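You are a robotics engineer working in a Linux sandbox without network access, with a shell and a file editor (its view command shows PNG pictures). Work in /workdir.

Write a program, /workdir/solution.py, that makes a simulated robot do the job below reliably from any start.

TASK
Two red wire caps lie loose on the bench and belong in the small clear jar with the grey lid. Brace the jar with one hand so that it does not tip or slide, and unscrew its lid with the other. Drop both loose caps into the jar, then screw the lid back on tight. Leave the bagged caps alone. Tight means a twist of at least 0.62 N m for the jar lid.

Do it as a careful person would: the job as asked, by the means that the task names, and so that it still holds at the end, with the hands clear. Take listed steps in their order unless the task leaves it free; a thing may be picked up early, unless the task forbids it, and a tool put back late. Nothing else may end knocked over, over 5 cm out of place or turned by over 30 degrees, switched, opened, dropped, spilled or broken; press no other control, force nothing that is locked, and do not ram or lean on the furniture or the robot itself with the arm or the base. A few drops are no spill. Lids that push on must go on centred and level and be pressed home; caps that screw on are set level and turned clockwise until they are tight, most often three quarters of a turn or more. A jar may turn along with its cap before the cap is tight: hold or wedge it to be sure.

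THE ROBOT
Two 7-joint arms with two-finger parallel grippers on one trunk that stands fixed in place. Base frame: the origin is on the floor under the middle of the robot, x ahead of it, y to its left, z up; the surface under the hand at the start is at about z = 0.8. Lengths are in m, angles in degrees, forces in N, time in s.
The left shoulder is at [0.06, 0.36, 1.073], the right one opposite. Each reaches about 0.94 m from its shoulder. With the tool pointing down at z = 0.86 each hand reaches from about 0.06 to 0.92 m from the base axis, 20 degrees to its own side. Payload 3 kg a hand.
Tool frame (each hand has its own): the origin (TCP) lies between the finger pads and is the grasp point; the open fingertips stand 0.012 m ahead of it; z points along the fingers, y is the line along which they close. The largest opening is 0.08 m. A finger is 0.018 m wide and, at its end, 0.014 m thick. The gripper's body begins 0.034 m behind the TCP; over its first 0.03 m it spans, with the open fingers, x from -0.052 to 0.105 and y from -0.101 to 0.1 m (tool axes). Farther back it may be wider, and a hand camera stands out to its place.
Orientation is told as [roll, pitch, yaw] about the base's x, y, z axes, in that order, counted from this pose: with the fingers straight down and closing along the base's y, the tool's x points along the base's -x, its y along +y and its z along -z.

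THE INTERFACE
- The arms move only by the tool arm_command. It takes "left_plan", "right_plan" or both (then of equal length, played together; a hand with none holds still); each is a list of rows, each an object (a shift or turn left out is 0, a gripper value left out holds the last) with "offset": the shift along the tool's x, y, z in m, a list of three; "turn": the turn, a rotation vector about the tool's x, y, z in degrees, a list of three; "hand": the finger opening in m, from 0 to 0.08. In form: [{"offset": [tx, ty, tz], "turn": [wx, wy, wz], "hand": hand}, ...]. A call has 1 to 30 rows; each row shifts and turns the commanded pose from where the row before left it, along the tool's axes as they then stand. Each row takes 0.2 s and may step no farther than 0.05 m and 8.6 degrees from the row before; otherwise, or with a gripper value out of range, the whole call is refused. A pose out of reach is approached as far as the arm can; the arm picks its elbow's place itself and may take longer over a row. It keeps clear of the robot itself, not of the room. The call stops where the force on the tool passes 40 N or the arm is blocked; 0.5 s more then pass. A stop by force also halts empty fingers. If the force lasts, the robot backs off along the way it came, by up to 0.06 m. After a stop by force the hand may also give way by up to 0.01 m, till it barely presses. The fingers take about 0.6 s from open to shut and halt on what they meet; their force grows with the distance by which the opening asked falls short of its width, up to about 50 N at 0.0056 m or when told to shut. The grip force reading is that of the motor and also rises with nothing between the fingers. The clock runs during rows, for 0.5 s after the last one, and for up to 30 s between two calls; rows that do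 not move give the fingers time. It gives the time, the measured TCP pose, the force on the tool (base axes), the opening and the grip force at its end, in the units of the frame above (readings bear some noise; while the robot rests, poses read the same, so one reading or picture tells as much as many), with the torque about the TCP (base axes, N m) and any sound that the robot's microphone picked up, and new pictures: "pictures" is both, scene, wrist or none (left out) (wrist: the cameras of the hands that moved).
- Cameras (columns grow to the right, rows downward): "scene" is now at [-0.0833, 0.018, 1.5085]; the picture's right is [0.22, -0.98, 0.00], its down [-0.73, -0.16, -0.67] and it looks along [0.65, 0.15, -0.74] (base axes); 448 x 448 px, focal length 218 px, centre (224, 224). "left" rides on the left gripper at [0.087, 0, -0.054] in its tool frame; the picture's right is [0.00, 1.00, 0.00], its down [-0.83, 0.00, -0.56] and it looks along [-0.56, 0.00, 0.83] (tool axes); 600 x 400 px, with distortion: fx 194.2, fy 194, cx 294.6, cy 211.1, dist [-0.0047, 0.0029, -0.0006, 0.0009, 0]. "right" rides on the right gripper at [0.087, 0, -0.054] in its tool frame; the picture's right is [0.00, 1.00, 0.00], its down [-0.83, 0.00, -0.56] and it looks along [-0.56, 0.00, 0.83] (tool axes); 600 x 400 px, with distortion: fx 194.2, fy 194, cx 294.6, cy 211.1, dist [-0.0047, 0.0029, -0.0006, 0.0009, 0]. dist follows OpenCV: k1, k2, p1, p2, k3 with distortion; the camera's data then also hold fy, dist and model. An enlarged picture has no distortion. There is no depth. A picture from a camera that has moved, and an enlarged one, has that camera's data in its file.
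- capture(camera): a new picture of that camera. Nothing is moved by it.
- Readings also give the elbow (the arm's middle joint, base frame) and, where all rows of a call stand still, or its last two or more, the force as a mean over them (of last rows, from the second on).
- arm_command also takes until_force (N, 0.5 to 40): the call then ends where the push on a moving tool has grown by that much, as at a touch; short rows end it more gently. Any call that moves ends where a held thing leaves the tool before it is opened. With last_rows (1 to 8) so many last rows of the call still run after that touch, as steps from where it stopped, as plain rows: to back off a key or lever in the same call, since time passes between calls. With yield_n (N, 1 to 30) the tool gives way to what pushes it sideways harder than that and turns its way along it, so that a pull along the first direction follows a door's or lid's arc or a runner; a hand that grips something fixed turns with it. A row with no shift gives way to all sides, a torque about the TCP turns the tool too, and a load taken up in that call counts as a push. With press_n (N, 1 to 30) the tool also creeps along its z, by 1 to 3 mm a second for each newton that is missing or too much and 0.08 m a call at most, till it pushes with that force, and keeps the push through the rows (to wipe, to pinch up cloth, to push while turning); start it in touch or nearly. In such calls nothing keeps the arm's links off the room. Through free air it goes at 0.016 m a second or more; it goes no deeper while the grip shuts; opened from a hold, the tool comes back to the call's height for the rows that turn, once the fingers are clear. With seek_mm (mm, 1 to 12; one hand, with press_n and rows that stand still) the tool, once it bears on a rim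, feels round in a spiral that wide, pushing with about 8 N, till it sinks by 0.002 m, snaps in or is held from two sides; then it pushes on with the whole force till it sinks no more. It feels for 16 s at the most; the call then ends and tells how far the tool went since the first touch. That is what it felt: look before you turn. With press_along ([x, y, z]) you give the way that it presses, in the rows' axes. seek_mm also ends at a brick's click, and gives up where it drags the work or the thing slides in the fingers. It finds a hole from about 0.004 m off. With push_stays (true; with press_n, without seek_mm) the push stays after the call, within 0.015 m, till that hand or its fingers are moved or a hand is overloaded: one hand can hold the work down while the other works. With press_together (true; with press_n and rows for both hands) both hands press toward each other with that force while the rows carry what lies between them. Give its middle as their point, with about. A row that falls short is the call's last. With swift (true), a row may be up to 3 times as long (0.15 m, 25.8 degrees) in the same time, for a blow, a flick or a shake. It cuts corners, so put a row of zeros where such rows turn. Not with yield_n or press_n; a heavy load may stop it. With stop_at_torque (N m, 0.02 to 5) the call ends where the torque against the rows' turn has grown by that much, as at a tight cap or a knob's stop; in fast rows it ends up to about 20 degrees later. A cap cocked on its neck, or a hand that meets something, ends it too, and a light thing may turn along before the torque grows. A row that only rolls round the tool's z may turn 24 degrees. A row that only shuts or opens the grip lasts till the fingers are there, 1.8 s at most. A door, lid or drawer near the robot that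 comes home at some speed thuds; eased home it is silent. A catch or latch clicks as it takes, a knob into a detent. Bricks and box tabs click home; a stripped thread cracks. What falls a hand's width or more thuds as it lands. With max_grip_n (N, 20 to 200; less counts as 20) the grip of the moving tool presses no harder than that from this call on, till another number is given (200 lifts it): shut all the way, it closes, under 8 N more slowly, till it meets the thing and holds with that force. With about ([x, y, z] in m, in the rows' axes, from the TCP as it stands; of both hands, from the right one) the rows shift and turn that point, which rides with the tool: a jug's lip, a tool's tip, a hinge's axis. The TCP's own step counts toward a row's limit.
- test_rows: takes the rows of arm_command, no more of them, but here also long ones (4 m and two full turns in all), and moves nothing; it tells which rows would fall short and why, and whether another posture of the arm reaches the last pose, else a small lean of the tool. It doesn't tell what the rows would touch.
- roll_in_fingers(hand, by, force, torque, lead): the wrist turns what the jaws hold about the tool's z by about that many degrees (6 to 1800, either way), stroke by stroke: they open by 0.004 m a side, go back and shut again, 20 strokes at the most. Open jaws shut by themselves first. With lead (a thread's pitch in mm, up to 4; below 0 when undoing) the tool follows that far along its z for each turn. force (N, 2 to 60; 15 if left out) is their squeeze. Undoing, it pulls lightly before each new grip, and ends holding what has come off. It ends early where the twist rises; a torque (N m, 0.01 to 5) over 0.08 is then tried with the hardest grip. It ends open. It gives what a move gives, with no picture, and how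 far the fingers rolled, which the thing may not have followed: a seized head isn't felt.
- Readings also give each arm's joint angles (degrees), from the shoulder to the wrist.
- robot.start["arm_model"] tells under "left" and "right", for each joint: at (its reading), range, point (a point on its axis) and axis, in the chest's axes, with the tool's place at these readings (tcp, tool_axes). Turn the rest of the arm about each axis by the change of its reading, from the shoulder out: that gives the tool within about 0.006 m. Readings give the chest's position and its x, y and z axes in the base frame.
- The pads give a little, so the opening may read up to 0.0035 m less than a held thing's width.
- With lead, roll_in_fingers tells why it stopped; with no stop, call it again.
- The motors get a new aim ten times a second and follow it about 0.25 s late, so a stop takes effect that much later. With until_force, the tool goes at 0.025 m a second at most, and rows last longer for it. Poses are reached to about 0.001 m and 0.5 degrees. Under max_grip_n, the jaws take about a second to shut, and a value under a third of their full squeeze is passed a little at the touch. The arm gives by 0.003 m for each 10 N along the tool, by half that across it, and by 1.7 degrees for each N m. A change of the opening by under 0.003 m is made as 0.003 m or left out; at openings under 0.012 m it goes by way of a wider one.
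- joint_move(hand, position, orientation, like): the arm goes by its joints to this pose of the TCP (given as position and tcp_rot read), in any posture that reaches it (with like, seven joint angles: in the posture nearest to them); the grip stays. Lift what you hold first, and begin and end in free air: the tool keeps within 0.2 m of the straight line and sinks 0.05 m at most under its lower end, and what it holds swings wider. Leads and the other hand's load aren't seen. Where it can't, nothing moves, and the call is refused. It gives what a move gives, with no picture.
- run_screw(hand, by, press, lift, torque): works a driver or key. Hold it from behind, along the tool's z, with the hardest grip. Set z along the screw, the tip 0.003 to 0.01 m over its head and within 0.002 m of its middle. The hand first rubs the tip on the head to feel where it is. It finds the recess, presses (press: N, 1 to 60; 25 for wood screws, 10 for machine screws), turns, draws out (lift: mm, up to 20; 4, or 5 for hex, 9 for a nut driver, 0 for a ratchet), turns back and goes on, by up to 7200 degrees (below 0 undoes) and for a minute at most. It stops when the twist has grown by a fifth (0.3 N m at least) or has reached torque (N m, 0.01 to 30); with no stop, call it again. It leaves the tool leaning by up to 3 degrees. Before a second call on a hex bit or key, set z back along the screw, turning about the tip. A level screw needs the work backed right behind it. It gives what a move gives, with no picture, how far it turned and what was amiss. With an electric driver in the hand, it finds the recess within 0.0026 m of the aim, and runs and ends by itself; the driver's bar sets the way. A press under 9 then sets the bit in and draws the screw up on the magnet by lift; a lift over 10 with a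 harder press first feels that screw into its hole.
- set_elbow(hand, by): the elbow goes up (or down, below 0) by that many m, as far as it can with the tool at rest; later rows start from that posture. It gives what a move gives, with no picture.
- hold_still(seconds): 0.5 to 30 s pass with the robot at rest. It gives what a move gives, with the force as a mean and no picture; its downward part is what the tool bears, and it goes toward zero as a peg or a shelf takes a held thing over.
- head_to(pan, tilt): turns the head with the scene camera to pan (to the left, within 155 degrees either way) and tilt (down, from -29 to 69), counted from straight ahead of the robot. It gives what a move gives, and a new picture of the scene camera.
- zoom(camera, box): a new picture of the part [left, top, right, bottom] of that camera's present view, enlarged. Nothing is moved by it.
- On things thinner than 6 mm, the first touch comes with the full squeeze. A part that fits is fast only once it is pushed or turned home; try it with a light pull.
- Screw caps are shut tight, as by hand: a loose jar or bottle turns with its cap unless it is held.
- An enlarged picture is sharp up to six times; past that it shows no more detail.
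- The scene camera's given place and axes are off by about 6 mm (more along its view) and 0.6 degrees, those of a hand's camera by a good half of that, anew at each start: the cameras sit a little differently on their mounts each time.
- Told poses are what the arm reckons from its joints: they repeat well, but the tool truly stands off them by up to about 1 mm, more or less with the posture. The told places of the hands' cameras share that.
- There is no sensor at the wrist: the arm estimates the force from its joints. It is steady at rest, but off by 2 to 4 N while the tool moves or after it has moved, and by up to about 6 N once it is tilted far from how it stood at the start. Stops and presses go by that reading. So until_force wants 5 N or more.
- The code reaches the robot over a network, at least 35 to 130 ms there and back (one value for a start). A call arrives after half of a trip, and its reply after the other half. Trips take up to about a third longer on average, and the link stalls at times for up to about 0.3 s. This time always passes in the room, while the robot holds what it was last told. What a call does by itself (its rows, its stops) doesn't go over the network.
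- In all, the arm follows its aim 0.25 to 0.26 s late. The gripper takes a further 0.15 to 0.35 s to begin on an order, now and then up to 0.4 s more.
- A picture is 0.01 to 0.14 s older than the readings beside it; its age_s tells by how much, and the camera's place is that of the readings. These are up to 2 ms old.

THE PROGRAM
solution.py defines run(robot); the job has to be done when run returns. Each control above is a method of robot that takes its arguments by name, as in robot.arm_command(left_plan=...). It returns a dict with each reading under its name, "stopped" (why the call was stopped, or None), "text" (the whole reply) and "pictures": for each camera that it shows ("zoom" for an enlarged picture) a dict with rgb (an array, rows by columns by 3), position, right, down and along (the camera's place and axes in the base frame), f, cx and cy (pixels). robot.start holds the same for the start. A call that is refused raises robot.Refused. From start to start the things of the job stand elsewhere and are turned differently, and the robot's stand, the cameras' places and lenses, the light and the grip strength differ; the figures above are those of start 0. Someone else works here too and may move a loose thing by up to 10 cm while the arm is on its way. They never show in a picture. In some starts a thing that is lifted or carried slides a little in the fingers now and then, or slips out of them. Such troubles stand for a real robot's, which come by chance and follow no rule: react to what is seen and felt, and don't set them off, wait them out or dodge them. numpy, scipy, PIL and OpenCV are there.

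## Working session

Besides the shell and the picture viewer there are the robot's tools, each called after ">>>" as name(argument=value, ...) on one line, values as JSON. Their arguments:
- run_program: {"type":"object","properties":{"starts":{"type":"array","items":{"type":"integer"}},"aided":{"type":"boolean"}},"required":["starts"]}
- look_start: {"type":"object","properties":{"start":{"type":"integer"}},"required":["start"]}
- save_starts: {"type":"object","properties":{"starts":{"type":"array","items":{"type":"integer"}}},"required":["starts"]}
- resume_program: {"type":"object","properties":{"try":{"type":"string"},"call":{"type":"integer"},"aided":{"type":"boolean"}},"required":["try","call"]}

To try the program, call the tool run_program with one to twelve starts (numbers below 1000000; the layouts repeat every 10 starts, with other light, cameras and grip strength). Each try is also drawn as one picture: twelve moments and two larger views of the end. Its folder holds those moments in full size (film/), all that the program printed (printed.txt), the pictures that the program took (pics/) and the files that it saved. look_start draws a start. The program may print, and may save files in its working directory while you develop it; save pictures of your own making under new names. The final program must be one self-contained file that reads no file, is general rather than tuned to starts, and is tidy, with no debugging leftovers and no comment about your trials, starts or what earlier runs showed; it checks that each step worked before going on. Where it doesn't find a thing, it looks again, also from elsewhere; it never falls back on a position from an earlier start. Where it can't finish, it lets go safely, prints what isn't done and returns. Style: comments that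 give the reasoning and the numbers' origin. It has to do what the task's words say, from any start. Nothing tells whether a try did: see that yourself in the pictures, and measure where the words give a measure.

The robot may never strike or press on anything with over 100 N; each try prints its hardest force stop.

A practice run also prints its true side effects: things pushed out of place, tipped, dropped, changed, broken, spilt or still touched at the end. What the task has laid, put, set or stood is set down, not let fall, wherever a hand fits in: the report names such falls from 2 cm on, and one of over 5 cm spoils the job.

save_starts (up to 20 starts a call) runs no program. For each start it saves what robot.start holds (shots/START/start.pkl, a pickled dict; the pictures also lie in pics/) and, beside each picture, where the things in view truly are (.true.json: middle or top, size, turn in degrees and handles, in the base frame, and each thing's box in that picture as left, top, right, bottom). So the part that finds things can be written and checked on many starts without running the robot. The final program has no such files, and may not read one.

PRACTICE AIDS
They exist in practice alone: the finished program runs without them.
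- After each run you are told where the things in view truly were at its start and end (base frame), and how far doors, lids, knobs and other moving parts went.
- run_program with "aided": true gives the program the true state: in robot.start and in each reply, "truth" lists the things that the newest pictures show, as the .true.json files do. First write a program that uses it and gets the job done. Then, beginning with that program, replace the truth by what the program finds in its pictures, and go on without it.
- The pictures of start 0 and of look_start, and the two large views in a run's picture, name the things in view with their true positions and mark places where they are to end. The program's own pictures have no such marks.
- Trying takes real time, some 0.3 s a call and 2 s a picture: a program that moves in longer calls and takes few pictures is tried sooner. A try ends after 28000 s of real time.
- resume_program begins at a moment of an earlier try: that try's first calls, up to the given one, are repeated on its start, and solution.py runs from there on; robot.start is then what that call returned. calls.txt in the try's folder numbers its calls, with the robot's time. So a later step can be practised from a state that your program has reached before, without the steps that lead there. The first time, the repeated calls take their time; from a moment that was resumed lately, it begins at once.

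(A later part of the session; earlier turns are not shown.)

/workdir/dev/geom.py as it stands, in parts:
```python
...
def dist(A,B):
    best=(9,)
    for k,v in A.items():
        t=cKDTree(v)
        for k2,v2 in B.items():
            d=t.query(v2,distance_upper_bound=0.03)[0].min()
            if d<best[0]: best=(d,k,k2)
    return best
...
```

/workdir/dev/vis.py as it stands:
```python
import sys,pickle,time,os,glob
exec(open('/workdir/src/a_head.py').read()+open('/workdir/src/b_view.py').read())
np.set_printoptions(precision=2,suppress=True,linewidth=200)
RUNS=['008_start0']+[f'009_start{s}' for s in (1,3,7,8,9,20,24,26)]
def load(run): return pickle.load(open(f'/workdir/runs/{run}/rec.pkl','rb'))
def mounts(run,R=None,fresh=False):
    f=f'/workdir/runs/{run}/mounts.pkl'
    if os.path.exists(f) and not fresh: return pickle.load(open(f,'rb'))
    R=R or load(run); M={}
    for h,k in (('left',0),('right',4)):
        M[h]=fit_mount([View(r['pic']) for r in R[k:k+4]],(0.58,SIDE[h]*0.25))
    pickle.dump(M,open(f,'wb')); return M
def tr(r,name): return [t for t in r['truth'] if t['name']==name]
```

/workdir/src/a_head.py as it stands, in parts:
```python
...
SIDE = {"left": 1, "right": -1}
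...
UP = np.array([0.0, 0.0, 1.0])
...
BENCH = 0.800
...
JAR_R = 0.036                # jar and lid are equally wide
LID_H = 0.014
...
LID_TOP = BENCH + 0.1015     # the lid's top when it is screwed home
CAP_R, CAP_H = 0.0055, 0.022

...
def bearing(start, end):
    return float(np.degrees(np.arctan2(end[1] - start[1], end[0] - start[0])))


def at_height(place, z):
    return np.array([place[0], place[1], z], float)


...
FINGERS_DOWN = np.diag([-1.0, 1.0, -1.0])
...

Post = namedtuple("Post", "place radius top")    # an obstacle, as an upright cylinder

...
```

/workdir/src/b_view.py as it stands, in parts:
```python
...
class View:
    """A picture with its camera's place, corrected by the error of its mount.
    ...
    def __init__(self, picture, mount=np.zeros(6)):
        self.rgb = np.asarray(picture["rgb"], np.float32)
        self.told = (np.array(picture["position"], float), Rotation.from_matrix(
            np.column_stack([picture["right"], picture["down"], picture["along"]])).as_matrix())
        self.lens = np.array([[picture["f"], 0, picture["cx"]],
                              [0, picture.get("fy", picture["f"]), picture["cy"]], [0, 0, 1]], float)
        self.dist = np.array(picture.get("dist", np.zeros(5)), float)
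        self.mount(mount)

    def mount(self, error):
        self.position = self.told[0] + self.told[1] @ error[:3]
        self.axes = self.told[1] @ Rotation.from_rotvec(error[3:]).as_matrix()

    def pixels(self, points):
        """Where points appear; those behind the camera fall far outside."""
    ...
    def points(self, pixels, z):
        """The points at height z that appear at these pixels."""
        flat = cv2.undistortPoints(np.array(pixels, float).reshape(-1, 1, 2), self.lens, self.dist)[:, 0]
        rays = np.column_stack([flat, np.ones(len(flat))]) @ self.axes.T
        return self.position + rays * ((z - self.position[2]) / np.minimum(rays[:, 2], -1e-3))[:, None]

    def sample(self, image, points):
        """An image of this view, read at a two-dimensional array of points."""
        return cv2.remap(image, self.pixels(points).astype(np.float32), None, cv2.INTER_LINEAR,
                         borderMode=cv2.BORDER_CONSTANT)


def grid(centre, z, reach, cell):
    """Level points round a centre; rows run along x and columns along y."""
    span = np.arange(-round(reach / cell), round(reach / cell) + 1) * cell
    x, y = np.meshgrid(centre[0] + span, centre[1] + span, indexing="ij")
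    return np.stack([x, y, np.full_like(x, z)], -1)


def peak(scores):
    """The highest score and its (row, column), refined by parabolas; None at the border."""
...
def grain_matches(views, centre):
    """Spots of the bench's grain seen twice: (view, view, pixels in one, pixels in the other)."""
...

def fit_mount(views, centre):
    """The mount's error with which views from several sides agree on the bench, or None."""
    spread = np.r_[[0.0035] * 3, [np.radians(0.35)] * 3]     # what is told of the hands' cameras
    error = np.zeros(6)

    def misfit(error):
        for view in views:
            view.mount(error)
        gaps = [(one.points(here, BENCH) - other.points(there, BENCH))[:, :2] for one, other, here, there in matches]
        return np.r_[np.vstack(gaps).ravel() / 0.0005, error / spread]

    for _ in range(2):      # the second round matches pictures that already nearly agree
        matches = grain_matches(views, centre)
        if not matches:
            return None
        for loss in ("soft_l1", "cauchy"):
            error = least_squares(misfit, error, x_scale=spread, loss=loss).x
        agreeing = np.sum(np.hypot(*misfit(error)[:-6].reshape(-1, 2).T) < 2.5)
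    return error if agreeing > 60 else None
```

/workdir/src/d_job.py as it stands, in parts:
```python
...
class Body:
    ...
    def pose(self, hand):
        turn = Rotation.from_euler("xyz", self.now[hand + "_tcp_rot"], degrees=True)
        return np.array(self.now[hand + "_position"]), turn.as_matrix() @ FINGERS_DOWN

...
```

View /workdir/dev/o.png

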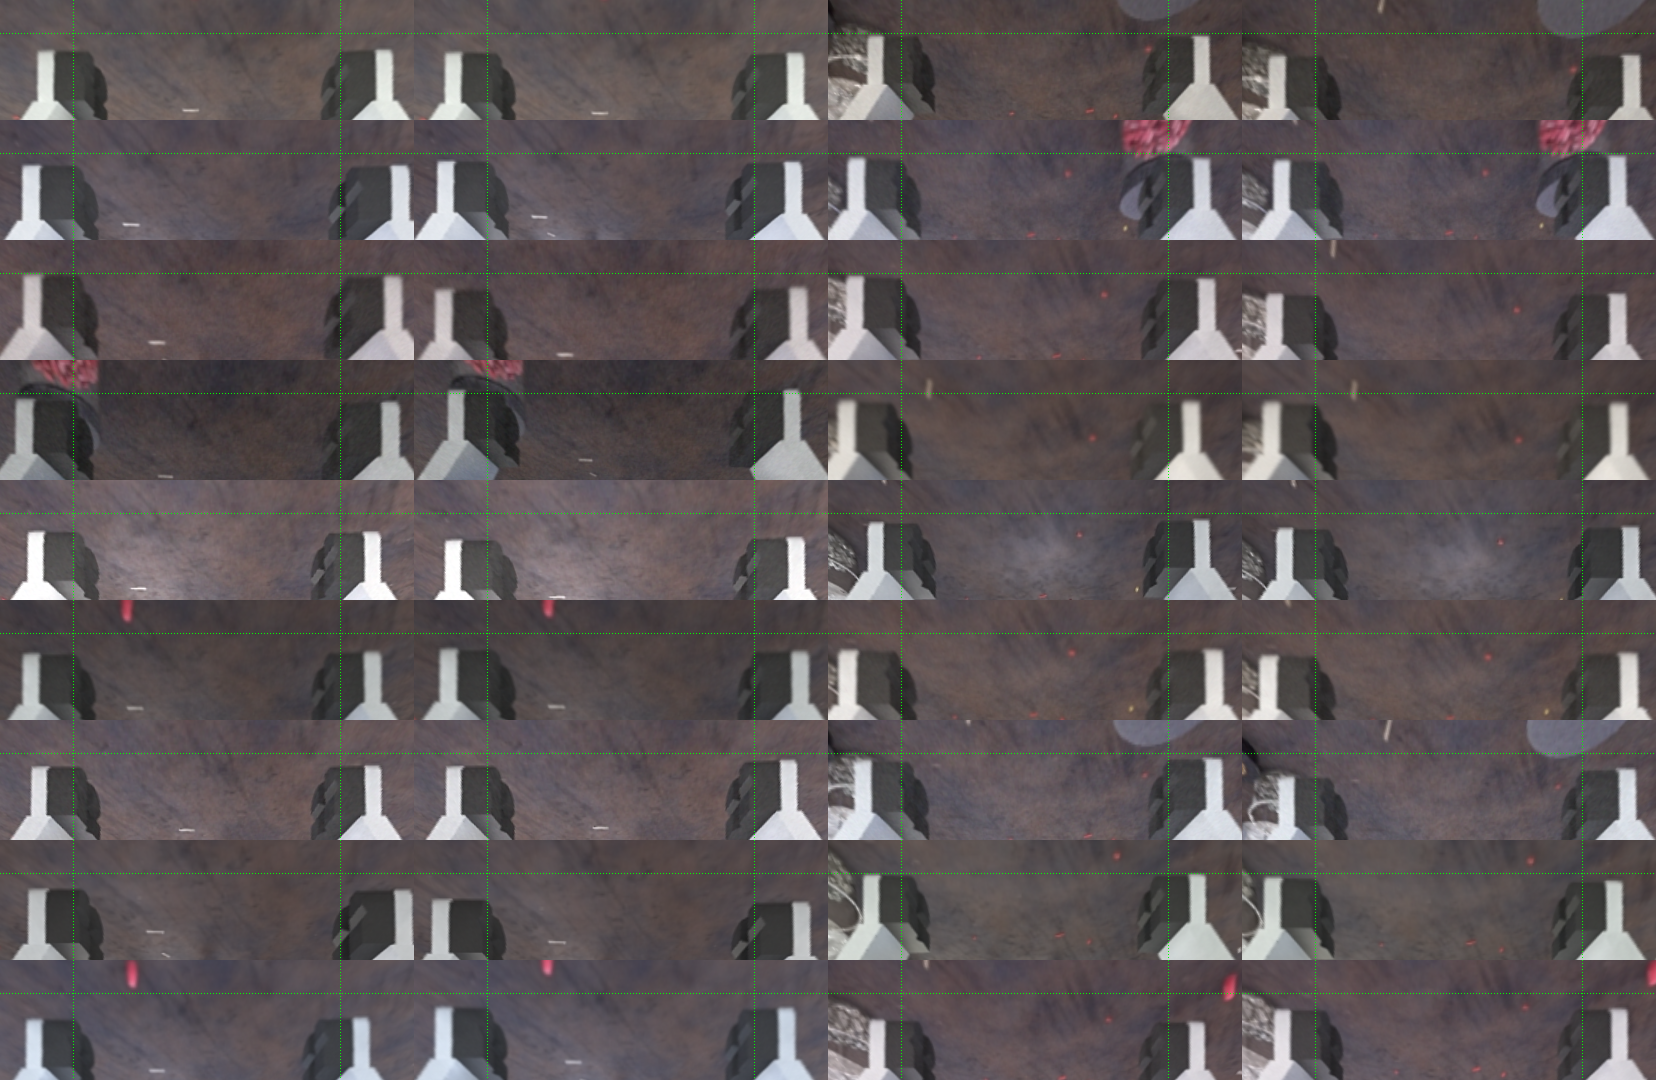

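```bash
cd /workdir && cat > dev/v3.py <<'E'
exec(open('/workdir/dev/vis.py').read())
for run in RUNS[:7]:
    R=load(run); M=mounts(run,R)
    for h,k in (('left',0),('right',4)):
        V=[View(r['pic'],M[h]) for r in R[k:k+4]]
        p=R[k]['pic']; 
        ms=grain_matches(V,(0.58,SIDE[h]*0.25))
        L0=V[0].lens.copy(); D0=V[0].dist.copy()
        def mk(sel):
            sp=np.r_[[0.005]*3,[0.007]*3, 0.02,3,3,0.02,0.01, 0.01]
            def f(x):
                e=np.zeros(12); e[sel]=x
                for v in V:
                    v.mount(e[:6]); v.lens=L0.copy(); v.lens[0,0]*=1+e[6]; v.lens[1,1]*=1+e[6]; v.lens[0,2]+=e[7]; v.lens[1,2]+=e[8]; v.dist=D0+[e[9],e[10],0,0,0]
                return np.r_[np.vstack([(a.points(p,BENCH+e[11])-b.points(q,BENCH+e[11]))[:,:2] for a,b,p,q in ms]).ravel()/0.0005,x/sp[sel]]
            s=least_squares(f,np.r_[M[h],np.zeros(len(sel)-6)],x_scale=sp[sel],loss='cauchy'); r=f(s.x)[:-len(sel)].reshape(-1,2)*.5
            e=np.zeros(12); e[sel]=s.x
            print('    ',round(np.median(np.hypot(*r.T)),2),e[:3]*1000,np.degrees(e[3:6]),e[6:]*[100,1,1,100,100,1000])
        print(run,h,p['f'],p['cx'],p['cy'],p['dist']*1000,[r['pic']['age_s'] for r in R[k:k+4]])
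        mk(list(range(6))); mk(list(range(7))); mk(list(range(11))); mk(list(range(12)))
E
python dev/v3.py
```

```text
008_start0 left 194.2 294.6 211.1 [-4.7  2.9 -0.6  0.9  0. ] [0.037, 0.046, 0.044, 0.046]
     0.38 [-1.45 -0.04 -1.56] [-0.07  0.11  0.18] [0. 0. 0. 0. 0. 0.]
     0.37 [-1.46 -0.07 -2.26] [-0.08  0.11  0.18] [0.19 0.   0.   0.   0.   0.  ]
     0.36 [-1.75 -0.02 -1.36] [0.02 0.09 0.13] [-0.2  -0.35 -0.39 -0.01 -0.06  0.  ]
     0.36 [-1.77  0.37 -2.58] [0.07 0.09 0.13] [-0.36 -0.36 -0.58  0.06 -0.12 -0.33]
008_start0 right 194.2 294.6 211.1 [-4.7  2.9 -0.6  0.9  0. ] [0.044, 0.022, 0.017, 0.019]
     0.75 [ -0.11   1.15 -13.32] [ 0.13  0.22 -0.17] [0. 0. 0. 0. 0. 0.]
     0.72 [ -0.25   0.98 -15.34] [ 0.07  0.25 -0.21] [0.55 0.   0.   0.   0.   0.  ]
     0.74 [ -0.56   1.3  -16.71] [ 0.34  0.2  -0.24] [ 0.92 -0.43 -0.77  1.04 -0.31  0.  ]
     0.69 [-0.5  -1.41 -0.8 ] [ 0.7   0.18 -0.18] [-0.39 -0.44 -1.82  0.35  0.11  1.67]
009_start1 left 194.2 294.6 211.1 [-4.7  2.9 -0.6  0.9  0. ] [0.045, 0.029, 0.039, 0.043]
     0.31 [-3.31  0.84  6.66] [-0.16  0.23  0.01] [0. 0. 0. 0. 0. 0.]
     0.31 [-3.32  0.83  6.42] [-0.17  0.23  0.  ] [0.06 0.   0.   0.   0.   0.  ]
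     0.3 [-3.28  0.92  7.86] [0.07 0.22 0.01] [-0.39  0.01 -0.8  -0.14  0.24  0.  ]
     0.31 [-3.31  1.11  7.39] [ 0.1   0.23 -0.  ] [-0.46  0.01 -0.89 -0.11  0.22 -0.13]
009_start1 right 194.2 294.6 211.1 [-4.7  2.9 -0.6  0.9  0. ] [0.033, 0.041, 0.039, 0.043]
     0.6 [-0.42  1.02  2.63] [ 0.2   0.8  -0.87] [0. 0. 0. 0. 0. 0.]
     0.6 [-0.41  1.01  2.45] [ 0.19  0.8  -0.87] [0.05 0.   0.   0.   0.   0.  ]
     0.6 [-0.66  1.07  3.81] [ 0.3   0.76 -0.88] [-0.46 -0.31 -0.43 -0.42  0.28  0.  ]
     0.59 [-0.56 -0.32 10.56] [ 0.43  0.75 -0.85] [-0.9  -0.28 -0.83 -0.64  0.4   0.89]
009_start3 left 194.2 294.6 211.1 [-4.7  2.9 -0.6  0.9  0. ] [0.04, 0.037, 0.021, 0.039]
     0.63 [-2.76  2.58 -1.72] [-0.13  0.27 -0.53] [0. 0. 0. 0. 0. 0.]
     0.63 [-2.75  2.61 -1.18] [-0.11  0.27 -0.54] [-0.15  0.    0.    0.    0.    0.  ]
     0.62 [-2.96  2.61  0.77] [ 0.02  0.24 -0.59] [-0.91 -0.32 -0.56 -0.27  0.05  0.  ]
     0.61 [-2.99  0.59 10.19] [ 0.1   0.27 -0.67] [-1.17 -0.38 -0.62 -0.79  0.42  1.28]
009_start3 right 194.2 294.6 211.1 [-4.7  2.9 -0.6  0.9  0. ] [0.026, 0.047, 0.048, 0.046]
     0.41 [-0.73  3.37 -1.61] [-0.    0.36 -0.43] [0. 0. 0. 0. 0. 0.]
     0.41 [-0.72  3.32 -2.51] [-0.02  0.36 -0.43] [0.24 0.   0.   0.   0.   0.  ]
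     0.4 [-0.85  3.32 -1.48] [ 0.08  0.33 -0.46] [-0.15 -0.21 -0.4   0.11 -0.17  0.  ]
     0.39 [-0.87  2.43  0.9 ] [-0.03  0.32 -0.46] [ 0.19 -0.25  0.    0.07 -0.11  0.63]
009_start7 left 194.2 294.6 211.1 [-4.7  2.9 -0.6  0.9  0. ] [0.037, 0.03, 0.035, 0.023]
     0.91 [0.94 1.08 9.74] [ 0.14 -0.27 -0.35] [0. 0. 0. 0. 0. 0.]
     0.89 [ 0.87  1.18 12.15] [ 0.23 -0.25 -0.36] [-0.52  0.    0.    0.    0.    0.  ]
     0.89 [ 0.47  1.5  11.21] [ 0.61 -0.34 -0.48] [-0.06 -0.72 -1.03  1.14 -0.3   0.  ]
     0.84 [0.24 3.75 5.05] [ 0.83 -0.25 -0.5 ] [-0.8  -0.6  -1.92  1.11 -0.15 -1.23]
009_start7 right 194.2 294.6 211.1 [-4.7  2.9 -0.6  0.9  0. ] [0.032, 0.033, 0.049, 0.027]
     0.53 [ 2.74  0.3  -1.29] [ 0.17  0.43 -0.11] [0. 0. 0. 0. 0. 0.]
     0.53 [ 2.72  0.2  -2.41] [ 0.14  0.43 -0.11] [0.32 0.   0.   0.   0.   0.  ]
     0.5 [ 2.27  0.39 -1.67] [ 0.52  0.33 -0.15] [ 0.03 -0.71 -1.2   0.74 -0.24  0.  ]
     0.5 [ 2.26  0.08 -0.89] [ 0.47  0.32 -0.14] [ 0.17 -0.71 -1.03  0.75 -0.25  0.24]
009_start8 left 194.2 294.6 211.1 [-4.7  2.9 -0.6  0.9  0. ] [0.047, 0.046, 0.031, 0.053]
     0.6 [ 1.41  0.49 -3.38] [-0.06  0.06 -0.47] [0. 0. 0. 0. 0. 0.]
     0.6 [ 1.38  0.42 -4.84] [-0.1   0.06 -0.47] [0.4 0.  0.  0.  0.  0. ]
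     0.58 [ 0.81  0.69 -4.7 ] [ 0.23 -0.03 -0.58] [ 0.37 -0.85 -0.98  0.54  0.05  0.  ]
     0.58 [ 0.82 -0.48 -0.4 ] [ 0.16 -0.04 -0.6 ] [ 0.54 -0.89 -0.65  0.24  0.3   0.83]
009_start8 right 194.2 294.6 211.1 [-4.7  2.9 -0.6  0.9  0. ] [0.043, 0.047, 0.032, 0.031]
     0.34 [ 0.74  0.06 -7.74] [0.41 0.44 0.07] [0. 0. 0. 0. 0. 0.]
     0.34 [ 0.73  0.02 -8.35] [0.39 0.44 0.07] [0.16 0.   0.   0.   0.   0.  ]
     0.33 [ 0.4   0.34 -7.8 ] [0.86 0.36 0.01] [-0.12 -0.57 -1.46  0.84 -0.16  0.  ]
     0.33 [ 0.41 -0.02 -6.65] [0.81 0.36 0.01] [-0.03 -0.56 -1.31  0.78 -0.12  0.25]
009_start9 left 194.2 294.6 211.1 [-4.7  2.9 -0.6  0.9  0. ] [0.037, 0.043, 0.021, 0.05]
     0.46 [ 3.51 -0.95 -2.23] [ 0.23 -0.1   0.62] [0. 0. 0. 0. 0. 0.]
     0.47 [ 3.53 -1.   -2.96] [ 0.21 -0.1   0.62] [0.21 0.   0.   0.   0.   0.  ]
     0.45 [ 3.01 -1.24 -0.86] [ 0.19 -0.15  0.54] [-0.54 -0.61 -0.17 -0.99  0.45  0.  ]
     0.44 [ 2.97 -0.58 -3.01] [ 0.26 -0.13  0.5 ] [-0.72 -0.63 -0.42 -0.86  0.33 -0.5 ]
009_start9 right 194.2 294.6 211.1 [-4.7  2.9 -0.6  0.9  0. ] [0.03, 0.021, 0.022, 0.051]
     0.57 [0.11 1.25 0.45] [ 0.03  0.3  -0.35] [0. 0. 0. 0. 0. 0.]
     0.57 [ 0.11  1.19 -0.5 ] [ 0.    0.29 -0.36] [0.26 0.   0.   0.   0.   0.  ]
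     0.55 [-0.42  1.38 -0.39] [ 0.15  0.23 -0.45] [ 0.25 -0.71 -0.43 -0.32  0.55  0.  ]
     0.54 [-0.25  0.16  4.34] [ 0.13  0.17 -0.37] [ 0.29 -0.73 -0.35 -0.52  0.69  0.83]
009_start20 left 194.2 294.6 211.1 [-4.7  2.9 -0.6  0.9  0. ] [0.128, 0.131, 0.103, 0.106]
     0.52 [-1.03 -0.1   0.26] [ 0.27  0.26 -0.85] [0. 0. 0. 0. 0. 0.]
     0.51 [-1.03 -0.1   0.3 ] [ 0.28  0.26 -0.85] [-0.01  0.    0.    0.    0.    0.  ]
     0.52 [-1.46 -0.09  1.02] [ 0.4   0.21 -0.89] [-0.23 -0.52 -0.42  0.    0.1   0.  ]
     0.51 [-1.36  1.04 -2.36] [ 0.56  0.14 -0.8 ] [-0.65 -0.59 -1.04  0.14 -0.04 -0.9 ]
009_start20 right 194.2 294.6 211.1 [-4.7  2.9 -0.6  0.9  0. ] [0.105, 0.119, 0.12, 0.11]
     0.89 [-2.49  3.48 -0.92] [ 0.09  1.29 -1.2 ] [0. 0. 0. 0. 0. 0.]
     0.89 [-2.49  3.49 -0.82] [ 0.09  1.29 -1.19] [-0.03  0.    0.    0.    0.    0.  ]
     0.87 [-3.37  3.4   1.25] [ 0.22  1.23 -1.26] [-0.73 -0.92 -0.53  0.11 -0.18  0.  ]
     0.84 [-3.53  2.57  5.25] [ 0.27  1.3  -1.35] [-0.82 -0.92 -0.58 -0.11  0.01  0.53]
```

```bash
cd /workdir && cat > dev/v4.py <<'E'
exec(open('/workdir/dev/vis.py').read())
rows=[]
for run in RUNS[:6]:
    R=load(run); M=mounts(run,R); row=[]
    def pick(tag,n,op=None): return [r for r in R if r['tag']==tag and (op is None or r['open']==op)][n]
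    for r,name in ((pick('brace',0),'jar lid'),(pick('braced',0),'jar lid'),(pick('brace',-1),'plastic jar'),(pick('braced',-1),'plastic jar'),(pick('mouth',0),'plastic jar'),(pick('lid',-1),'jar lid'),(pick('hover',0),'jar lid')):
        v=View(r['pic'],M[r['hand']]); c=np.array(tr(r,name)[0]['centre'])
        if name=='plastic jar': c[2]=0.885
        p=v.pixels(c); s=v.lens[0,0]*0.058/((c-v.position)@v.axes[:,2])
        A=np.array([[s/125,0,p[0]-s],[0,s/125,p[1]-s]])
        im=cv2.warpAffine(v.rgb,A,(250,250),flags=cv2.INTER_CUBIC|cv2.WARP_INVERSE_MAP)
        row.append(np.clip(im*1.6,0,255).astype(np.uint8)[...,::-1])
    rows.append(np.hstack(row))
cv2.imwrite('/workdir/dev/o.png',np.vstack(rows))
E
python dev/v4.py
```

```text
(no output)
```

View /workdir/dev/o.png

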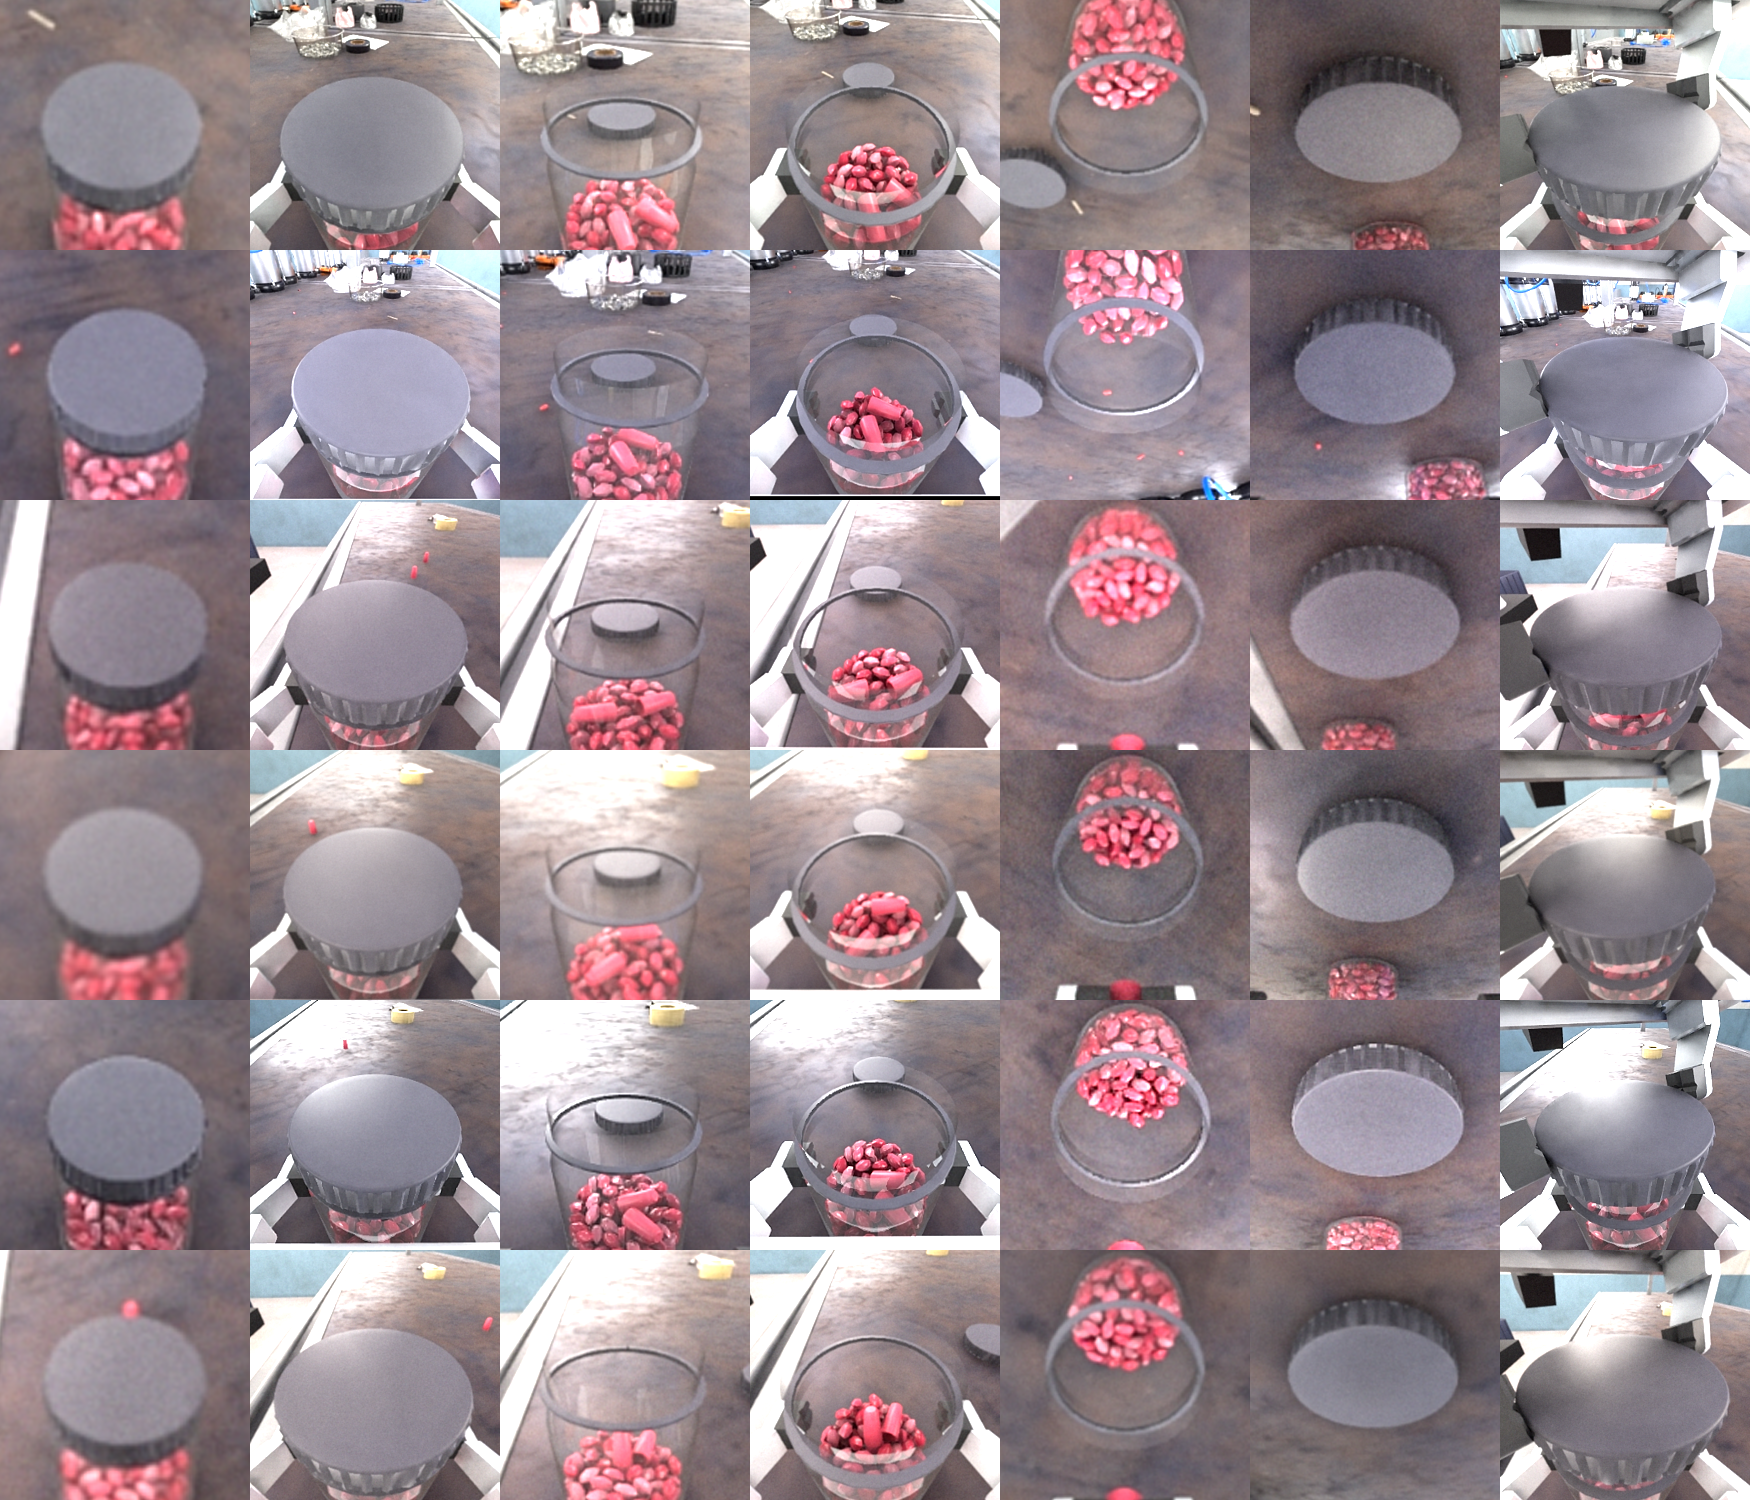

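```bash
cd /workdir && python - <<'E'
s=open('src/b_view.py').read()
s=s.replace('''        self.lens = np.array([[picture["f"], 0, picture["cx"]],
                              [0, picture.get("fy", picture["f"]), picture["cy"]], [0, 0, 1]], float)
''','''        # The told centre counts from the picture's corner, OpenCV's from the first pixel's middle.
        self.lens = np.array([[picture["f"], 0, picture["cx"] - 0.5],
                              [0, picture.get("fy", picture["f"]), picture["cy"] - 0.5], [0, 0, 1]], float)
''')
i=s.index('def fit_mount')
s=s[:i]+'''def stripe_ends(views, pose):
    """The ends of the open fingers' white stripes: their true places and their pixels in the first view."""
    cell, inside, reach = 0.0003, 8, 50
    # The darkest of the pictures keeps the fingers and loses what glares behind them.
    darkest = np.log(np.min([view.rgb.min(axis=2) for view in views], axis=0) + 10)
    pattern = np.zeros((41, 41), np.float32)
    pattern[:21, 20 - inside:21 + inside] = 1       # 5 mm wide, and ending in the pattern's middle
    pattern = cv2.GaussianBlur(pattern, (0, 0), 2)
    z, y = np.mgrid[-reach:reach + 1, -reach:reach + 1] * cell
    ends = []
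    for side in (1, -1):
        end = STRIPE_END * (1, side, 1)
        near = (end + np.stack([0 * y, y, z], -1)) @ pose[1].T + pose[0]
        best = peak(cv2.matchTemplate(views[0].sample(darkest, near), pattern, cv2.TM_CCOEFF_NORMED))
        if best is not None and best[0] > 0.7:
            seen = end + np.r_[0, best[1][::-1] + 20 - reach] * cell
            ends.append((pose[1] @ end + pose[0], views[0].pixels(pose[1] @ seen + pose[0])))
    return ends


def fit_mount(views, pose):
    """The error of a camera's mount, from views of the bench from several sides; None if unsure.

    The bench's grain tells how the camera is turned, and the fingertips where
    it sits. `pose` is the hand's at the first view.
    """
    spread = np.r_[0.003, 0.003, 0.006, [np.radians(0.5)] * 3]     # about what is told of these cameras
    error = np.zeros(6)

    def misfit(error):
        for view in views:
            view.mount(error)
        gaps = [(one.points(here, BENCH) - other.points(there, BENCH))[:, :2] for one, other, here, there in matches]
        return np.r_[np.vstack(gaps).ravel() / 0.0005, error / spread]

    def soft_misfit(error):
        # Cauchy's loss for the grain, since things stand on the bench. The
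        # fingertips weigh more: all grain in a view shares the arm's error.
        grain = misfit(error)
        tips = [(views[0].pixels(place) - pixel) / 0.05 for place, pixel in ends]
        return np.r_[np.sign(grain) * np.sqrt(np.log1p(grain ** 2)), np.ravel(tips)]

    for _ in range(2):      # the second round matches pictures that already nearly agree
        matches, ends = grain_matches(views, pose[0]), stripe_ends(views, pose)
        if not matches or len(ends) < 2:
            return None
        error = least_squares(soft_misfit, error, x_scale=spread).x
    return error if np.sum(np.hypot(*misfit(error)[:-6].reshape(-1, 2).T) < 3) > 60 else None
'''
open('src/b_view.py','w').write(s)
s=open('src/a_head.py').read()
s=s.replace('''Post = namedtuple''','''# Where the white stripe along an open finger ends, on the side that faces the camera.
STRIPE_END = np.array([0.009, 0.0520, 0.0075])

Post = namedtuple''')
open('src/a_head.py','w').write(s)
s=open('dev/vis.py').read()
s=s.replace("(0.58,SIDE[h]*0.25))","pose(R[k],h))")
s+='''def pose(r,h=None):
    h=h or r['hand']; rd=r['read']
    return np.array(rd[h+'_position']),Rotation.from_euler('xyz',rd[h+'_tcp_rot'],degrees=True).as_matrix()@FINGERS_DOWN
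'''
open('dev/vis.py','w').write(s)
E
cat > dev/v1.py <<'E'
exec(open('/workdir/dev/vis.py').read())
A=[];B=[]
for run in RUNS:
    R=load(run); M0=mounts(run,R); t=time.process_time(); M=mounts(run,R,True); t=time.process_time()-t
    for h,k in (('left',0),('right',4)):
        if M[h] is None: print(run,h,'NONE'); continue
        V=[View(r['pic'],M[h]) for r in R[k:k+4]]
        ms=grain_matches(V,(0.58,SIDE[h]*0.25))
        g=np.vstack([(a.points(p,BENCH)-b.points(q,BENCH))[:,:2]*1000 for a,b,p,q in ms])
        e=stripe_ends(V,pose(R[k],h))
        print(run,h,M[h][:3]*1000,np.degrees(M[h][3:]),'d',(M[h]-M0[h])[:3]*1000,len(g),round(np.median(np.hypot(*g.T)),2),np.ravel([V[0].pixels(p)-q for p,q in e]),round(t,1))
        A.append(np.r_[M[h][:3]*1000,np.degrees(M[h][3:])]); B.append((M[h]-M0[h])[:3]*1000)
print(np.mean(A,0),np.std(A,0),np.mean(B,0),np.std(B,0))
E
python dev/v1.py
```

```text
008_start0 left [-3.09 -1.43 -1.19] [-0.15  0.3   0.1 ] d [-1.67 -1.39  0.38] 1130 0.44 [-0.   -0.07 -0.11 -0.04] 2.6
008_start0 right [-2.12  1.07 -9.28] [ 0.44  0.4  -0.02] d [-2.11  0.02  4.09] 615 0.86 [-0.04  0.02 -0.01 -0.01] 2.6
009_start1 left [-2.52  2.36  5.18] [ 0.15 -0.06 -0.02] d [ 0.79  1.52 -1.51] 1149 0.39 [-0.02  0.08  0.1   0.01] 2.7
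009_start1 right [ 1.51  1.68 -3.09] [ 0.13  0.03 -0.08] d [ 1.92  0.63 -5.66] 818 0.72 [ 0.05  0.1   0.01 -0.12] 2.7
009_start3 left [-1.68  3.76  0.72] [ 0.34 -0.18 -0.2 ] d [1.12 1.26 2.18] 709 0.8 [-0.01  0.08  0.05 -0.02] 2.4
009_start3 right [ 1.21  1.96 -0.86] [-0.07 -0.2  -0.26] d [ 1.98 -1.43  0.82] 1118 0.49 [ 0.1   0.02  0.04 -0.1 ] 2.4
009_start7 left [-0.56  3.02  3.25] [ 0.24 -0.1  -0.4 ] d [-1.41  2.22 -7.23] 597 0.96 [-0.01  0.01  0.    0.01] 2.4
009_start7 right [ 4.96  1.53 -2.43] [ 0.45 -0.16  0.02] d [ 2.24  1.24 -1.11] 1033 0.6 [ 0.05  0.07  0.1  -0.01] 2.4
009_start8 left [ 1.28 -1.91 -1.46] [-0.24 -0.22  0.03] d [-0.2  -2.42  2.03] 962 0.69 [ 0.04  0.01 -0.06 -0.13] 2.7
009_start8 right [-2.88  0.13 -8.11] [0.53 0.92 0.19] d [-3.58  0.07 -0.34] 1192 0.58 [-0.12  0.   -0.12  0.  ] 2.7
009_start9 left [ 1.14 -0.49 -0.37] [0.54 0.3  0.28] d [-2.37  0.43  1.86] 1156 0.56 [-0.1  -0.04 -0.03  0.11] 2.6
009_start9 right [1.77 2.08 5.39] [ 0.56 -0.31  0.13] d [1.63 0.8  4.98] 954 0.7 [-0.02  0.11  0.07 -0.04] 2.6
009_start20 left [ 2.01 -0.88 -3.97] [ 0.06 -0.82  0.31] d [ 2.94 -0.76 -4.24] 972 0.76 [ 0.08  0.1  -0.01 -0.18] 2.5
009_start20 right [-2.69  1.46 -0.83] [-0.12  0.77 -0.  ] d [-0.36 -1.78 -0.26] 674 1.03 [ 0.02  0.05 -0.03 -0.09] 2.5
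009_start24 left [-4.77  2.2   5.44] [ 0.57  0.32 -0.16] d [-0.77 -0.38  6.85] 1190 0.39 [-0.1  -0.02  0.07  0.14] 2.6
009_start24 right [ 1.56  0.11 -9.03] [-0.18 -0.66  0.37] d [ 2.07  1.22 -3.45] 1348 0.45 [ 0.12 -0.01  0.17  0.08] 2.6
009_start26 left [ 5.21 -3.31 -2.46] [ 0.11 -1.01  0.58] d [ 3.19 -0.05 -0.71] 1163 0.51 [ 0.13  0.09  0.1  -0.1 ] 2.4
009_start26 right [-1.04 -5.3  -3.92] [-0.27 -0.01 -0.22] d [-0.03 -1.67 -1.97] 812 0.59 [ 0.05 -0.04 -0.07 -0.07] 2.4
[-0.04  0.45 -1.5   0.17 -0.04  0.04] [2.7  2.27 4.39 0.29 0.49 0.24] [ 0.3  -0.03 -0.18] [1.93 1.28 3.52]
```

```bash
cd /workdir && cat > src/b2_find.py <<'E'


def outline(view, top, kind, tilt=(0.0, 0.0)):
    """The edges of the lid, or of the grey ring on the open jar's neck: pixels and their normals.

    `top` is the middle of the lid's top or of the ring, or an array of such
    places; `tilt` is a rotation vector's x and y.
    """
    top = np.asarray(top, float)
    middle = top.reshape(-1, 3).mean(axis=0)
    turn = Rotation.from_rotvec([*tilt, 0]).as_matrix()
    angles = np.radians(bearing(middle, view.position) + np.arange(0, 360, 5))
    outward = np.column_stack([np.cos(angles), np.sin(angles), 0 * angles])
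    if kind == "lid":       # all round its top, and the near side of its skirt
        near = np.cos(angles - angles[0]) > 0.5
        offsets = np.vstack([LID_TOP_R * outward, JAR_R * outward[near] - LID_H * UP]) @ turn.T
        outward = np.vstack([outward, outward[near]])
    else:                   # a round cord, whose outline is its thickness to both sides of its middle
        sight = middle + RING_R * outward - view.position
        across = np.cross(sight, np.cross(UP, outward))
        across *= RING_THICK / 2 / np.linalg.norm(across, axis=1, keepdims=True)
        offsets = np.vstack([RING_R * outward + across, RING_R * outward - across])
        outward = np.vstack([outward, outward])
    along = view.pixels(middle + offsets + 1e-4 * np.cross(UP, outward) @ turn.T) - view.pixels(middle + offsets)
    return view.pixels(top[..., None, :] + offsets), along[:, ::-1] * (1, -1) / np.linalg.norm(along, axis=1)[:, None]


def slopes(view):
    """How the colours change across the picture, as the products xx, xy and yy of their slopes."""
    smooth = cv2.GaussianBlur(np.log(view.rgb + 20), (0, 0), 1.0)
    dy, dx = np.gradient(smooth, axis=(0, 1))
    return np.dstack([(dx * dx).sum(axis=2), (dx * dy).sum(axis=2), (dy * dy).sum(axis=2)])


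def read(image, pixels):
    flat = pixels.reshape(-1, pixels.shape[-2], 2).astype(np.float32)
    return cv2.remap(image, flat, None, cv2.INTER_LINEAR).reshape(*pixels.shape[:-1], -1)


def edge_strength(products, pixels, normals):
    """The squared slope across an outline at its pixels, and that along it."""
    xx, xy, yy = np.moveaxis(read(products, pixels), -1, 0)
    across = xx * normals[:, 0] ** 2 + 2 * xy * normals[:, 0] * normals[:, 1] + yy * normals[:, 1] ** 2
    return across, xx + yy - across


def find_outline(view, kind, guess, reach, rise=0.0):
    """Where the outline fits best within reach of a guess, and how well (1 is a clean edge all round).

    With `rise`, the height is also sought, that far up and down.
    """
    products = slopes(view)
    floor = 4 * np.median(products[..., 0] + products[..., 2])     # the bench's grain and the camera's noise

    def scores(tops):
        across, along = edge_strength(products, *outline(view, tops, kind))
        return ((across - along) / (across + along + floor)).mean(axis=-1)

    pixel = np.linalg.norm(guess - view.position) / view.lens[0, 0]
    best, cell = np.array(guess, float), max(1.2 * pixel, reach / 50)
    while cell > pixel / 8:
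        lifts = np.arange(-round(rise / cell), round(rise / cell) + 1) * cell
        tops = np.stack([grid(best, best[2] + lift, reach, cell) for lift in lifts]).reshape(-1, 3)
        found = np.concatenate([scores(part) for part in np.array_split(tops, len(tops) // 3000 + 1)])
        best, reach, rise, cell = tops[found.argmax()], 1.5 * cell, min(rise, 1.5 * cell), cell / 3
    return best, found.max()


def refine_outline(view, kind, top, free=2):
    """Fit the outline to the sharpest edges near it; `free` counts from x, y, z and the two tilts."""
    products = slopes(view)
    state = np.r_[top, 0.0, 0.0]
    steps = np.arange(-2.5, 2.6, 0.25)
    for _ in range(3):
        pixels, normals = outline(view, state[:3], kind, state[3:])
        strength = edge_strength(products, pixels + steps[:, None, None] * normals, normals)[0]
        weight = np.maximum(strength - 0.6 * strength.max(axis=0), 0) + 1e-12
        edges = pixels + (steps @ weight / weight.sum(axis=0))[:, None] * normals

        def misfit(values):
            moved = np.r_[values, state[free:]]
            return ((outline(view, moved[:3], kind, moved[3:])[0] - edges) * normals).sum(axis=1)

        state[:free] = least_squares(misfit, state[:free], x_scale=[1e-3, 1e-3, 1e-3, 0.03, 0.03][:free],
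                                     loss="cauchy", f_scale=0.4).x
    return state[:3], state[3:]
E
python - <<'E'
s=open('/workdir/src/a_head.py').read()
s=s.replace('''CAP_R, CAP_H''','''LID_TOP_R = 0.0355           # the lid's top, inside its ribs
RING_R, RING_THICK = 0.034, 0.0034      # the grey ring that stays on the open jar's neck
RING_Z = BENCH + 0.084
CAP_R, CAP_H''',1)
open('/workdir/src/a_head.py','w').write(s)
s=open('/workdir/dev/vis.py').read()
s=s.replace("open('/workdir/src/b_view.py').read()","open('/workdir/src/b_view.py').read()+open('/workdir/src/b2_find.py').read()")
open('/workdir/dev/vis.py','w').write(s)
E
cat > dev/v5.py <<'E'
exec(open('/workdir/dev/vis.py').read())
from collections import defaultdict
S=defaultdict(list)
rng=np.random.default_rng(0)
for run in RUNS:
    R=load(run); M=mounts(run,R); nb=0; nl=0
    for i,r in enumerate(R):
        tag=r['tag']
        if tag not in('brace','braced','mouth','filled','lid','closed'): continue
        if tag=='brace': tag+=str(nb%3); nb+=1
        if tag=='lid': tag+=str(nl%2); nl+=1
        v=View(r['pic'],M[r['hand']])
        if tag.startswith('lid'): kind='lid'; c=at_height(tr(r,'jar lid')[0]['centre'],BENCH+LID_H)
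        elif r['open']: kind='ring'; c=at_height(tr(r,'plastic jar')[0]['centre'],RING_Z)
        else: kind='lid'; c=at_height(tr(r,'jar lid')[0]['centre'],LID_TOP)
        t=time.process_time()
        p,s=find_outline(v,kind,c+np.r_[rng.uniform(-.01,.01,2),0],0.03)
        q,_=refine_outline(v,kind,p); t=time.process_time()-t
        q3,_=refine_outline(v,kind,p,3)
        f=at_height(c-v.position,0); f/=np.linalg.norm(f); B=np.array([f,np.cross(UP,f),UP])
        e=np.r_[s,(B@(p-c))[:2]*1000,(B@(q-c))[:2]*1000,B@(q3-c)*1000,t]
        S[kind,tag].append(e)
        if np.abs(e[1:5]).max()>3: print(run,i,kind,tag,e)
for k,v in S.items():
    v=np.array(v); print(k,len(v),'min',v[:,0].min().round(2),'mean',v.mean(0),'sd',v.std(0)[1:-1])
E
python dev/v5.py
```

```text
Traceback (most recent call last):
  File "/workdir/dev/v5.py", line 18, in <module>
    q,_=refine_outline(v,kind,p); t=time.process_time()-t
        ~~~~~~~~~~~~~~^^^^^^^^^^
  File "<string>", line 464, in refine_outline
  File "<string>", line 462, in misfit
ValueError: operands could not be broadcast together with shapes (97,2) (96,2) 
```

```bash
cd /workdir && sed -i 's/angles\[0\]) > 0.5$/angles[0]) > 0.45/' src/b2_find.py && python dev/v5.py 2>&1 | tail -40
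```

```text
009_start1 12 lid brace2 [ 0.85 -3.85 -1.36 -3.4  -1.45 -3.44 -1.46  0.03  0.09]
009_start1 39 ring brace1 [ 0.64 -1.68 -2.06 -3.23 -1.71 -2.15 -1.77 -1.4   0.08]
009_start1 40 ring brace2 [ 0.62 -3.65 -2.42 -3.35 -2.42 -2.51 -2.38 -0.81  0.1 ]
009_start7 11 lid brace1 [ 0.85 -3.21 -0.57 -2.74 -0.36 -3.96 -0.34  1.13  0.05]
009_start8 13 lid braced [0.62 1.23 3.36 1.32 3.17 0.74 2.59 1.04 0.1 ]
009_start8 22 ring filled [ 0.64 -0.54  3.02 -0.53  1.47  0.12  1.52 -1.81  0.08]
009_start8 36 ring brace2 [ 0.74  1.31  2.13  0.62  3.32 -0.87  3.37  1.3   0.1 ]
009_start8 38 lid lid0 [ 0.92 -3.52  1.09 -2.98  1.14 -3.57  1.21  0.95  0.06]
009_start8 39 lid lid1 [ 0.9  -3.89  0.89 -3.15  0.94 -3.79  0.97  0.74  0.07]
009_start9 11 lid brace1 [ 0.79 -3.73  0.26 -3.19  0.24 -4.47  0.47  1.2   0.06]
009_start9 12 lid brace2 [ 0.63 -3.22  0.42 -3.79  0.61 -4.42  0.76  0.42  0.09]
009_start9 13 lid braced [ 0.73 -3.07  0.03 -3.42  0.15 -3.42  0.16  0.01  0.11]
009_start9 15 ring braced [ 0.74 -3.06  0.26 -3.01  0.29 -3.    0.28 -0.05  0.13]
009_start9 35 ring brace1 [ 0.6  -3.56  0.33 -3.77  1.16 -0.84  0.35 -2.95  0.08]
009_start9 36 ring brace2 [ 0.68 -3.89  0.67 -3.69  0.68 -3.82  0.7   0.08  0.09]
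009_start9 39 lid lid1 [ 0.78  0.34 -2.08  0.3  -3.29 -2.73 -2.    2.91  0.08]
009_start20 42 lid lid0 [ 0.75 -2.83 -3.6  -2.42 -2.94 -3.91 -3.45  2.73  0.08]
009_start20 43 lid lid1 [ 0.73 -2.39 -3.79 -2.02 -3.95 -3.51 -3.35  1.79  0.08]
009_start24 11 lid brace1 [ 0.86 -3.68 -0.85 -2.93 -1.36 -4.19 -1.57  1.02  0.05]
009_start24 12 lid brace2 [ 0.82 -4.13 -1.62 -4.13 -1.6  -3.35 -1.45 -0.4   0.07]
009_start24 39 ring brace1 [ 0.7  -3.32 -0.44 -3.06 -0.67 -2.59 -0.66 -0.58  0.06]
009_start24 40 ring brace2 [ 0.63 -3.54 -0.49 -2.85 -0.77 -1.71 -0.7  -1.15  0.1 ]
009_start26 15 ring braced [ 0.59  3.73 -2.34  4.2  -1.14  3.53 -2.48  1.5   0.13]
009_start26 20 ring mouth [ 0.67  2.98  1.02  3.8   0.47 -1.23  0.21  4.8   0.09]
009_start26 35 ring brace1 [ 0.57  2.71 -3.14  1.19 -1.93  2.9  -2.3  -1.81  0.08]
009_start26 36 ring brace2 [ 0.68  3.21 -2.47  1.52 -2.13  0.77 -1.99  1.32  0.1 ]
009_start26 44 lid closed [ 0.4   1.26 -4.64  0.77 -3.83  0.29 -3.14  1.53  0.1 ]
('lid', 'brace0') 9 min 0.78 mean [ 0.82 -1.54  0.27 -1.33  0.14 -3.51  0.13  2.91  0.05] sd [1.17 1.19 1.14 1.24 1.35 1.26 0.86]
('lid', 'brace1') 9 min 0.76 mean [ 0.81 -1.52 -0.17 -1.41 -0.18 -3.   -0.12  1.49  0.06] sd [2.01 1.32 1.56 1.36 1.22 1.36 0.61]
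('lid', 'brace2') 9 min 0.63 mean [ 0.74 -0.86 -0.39 -1.19 -0.36 -2.58 -0.21  1.01  0.08] sd [2.39 1.63 2.21 1.82 1.3  1.6  0.83]
('lid', 'braced') 9 min 0.39 mean [ 0.61 -0.96  0.08 -1.21 -0.07 -1.56  0.    0.83  0.11] sd [1.53 2.12 1.54 2.11 1.28 1.69 1.07]
('ring', 'braced') 18 min 0.59 mean [ 0.68 -1.26 -0.13 -1.18 -0.07 -1.48 -0.11  0.84  0.14] sd [1.75 1.6  1.78 1.63 1.63 1.66 1.32]
('ring', 'mouth') 18 min 0.54 mean [ 0.67  0.2   0.06  0.15  0.13 -0.69  0.17  1.25  0.08] sd [1.33 0.78 1.38 0.68 1.64 0.77 2.88]
('ring', 'filled') 18 min 0.52 mean [ 0.68 -0.08  0.54 -0.14  0.23 -0.6   0.3   1.04  0.08] sd [1.05 1.18 0.89 0.84 1.6  0.79 2.93]
('ring', 'brace0') 9 min 0.31 mean [ 0.43 -0.71  0.63 -1.    0.19 -4.05  0.09  4.79  0.06] sd [1.17 1.42 1.68 1.12 3.87 1.16 6.86]
('ring', 'brace1') 9 min 0.56 mean [ 0.61 -0.8  -0.38 -2.1   0.3  -1.92  0.07  0.38  0.08] sd [2.02 1.77 1.49 1.58 2.61 1.52 3.14]
('ring', 'brace2') 9 min 0.62 mean [ 0.68 -1.32 -0.06 -1.44  0.13 -1.72  0.09  0.27  0.09] sd [2.29 1.77 1.73 1.9  1.18 1.85 0.84]
('lid', 'lid0') 9 min 0.75 mean [ 0.82 -1.2  -0.24 -1.01 -0.28 -2.42 -0.18  2.5   0.07] sd [1.54 1.63 1.49 1.77 1.47 1.69 0.67]
('lid', 'lid1') 9 min 0.71 mean [ 0.79 -0.47 -0.24 -0.3  -0.76 -2.3  -0.13  2.04  0.08] sd [2.01 1.81 1.82 1.87 1.58 1.7  0.65]
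('lid', 'closed') 9 min 0.25 mean [0.58 2.71 0.56 2.39 0.54 1.93 0.65 0.72 0.1 ] sd [9.87 4.38 9.88 4.36 9.76 4.02 0.74]
```

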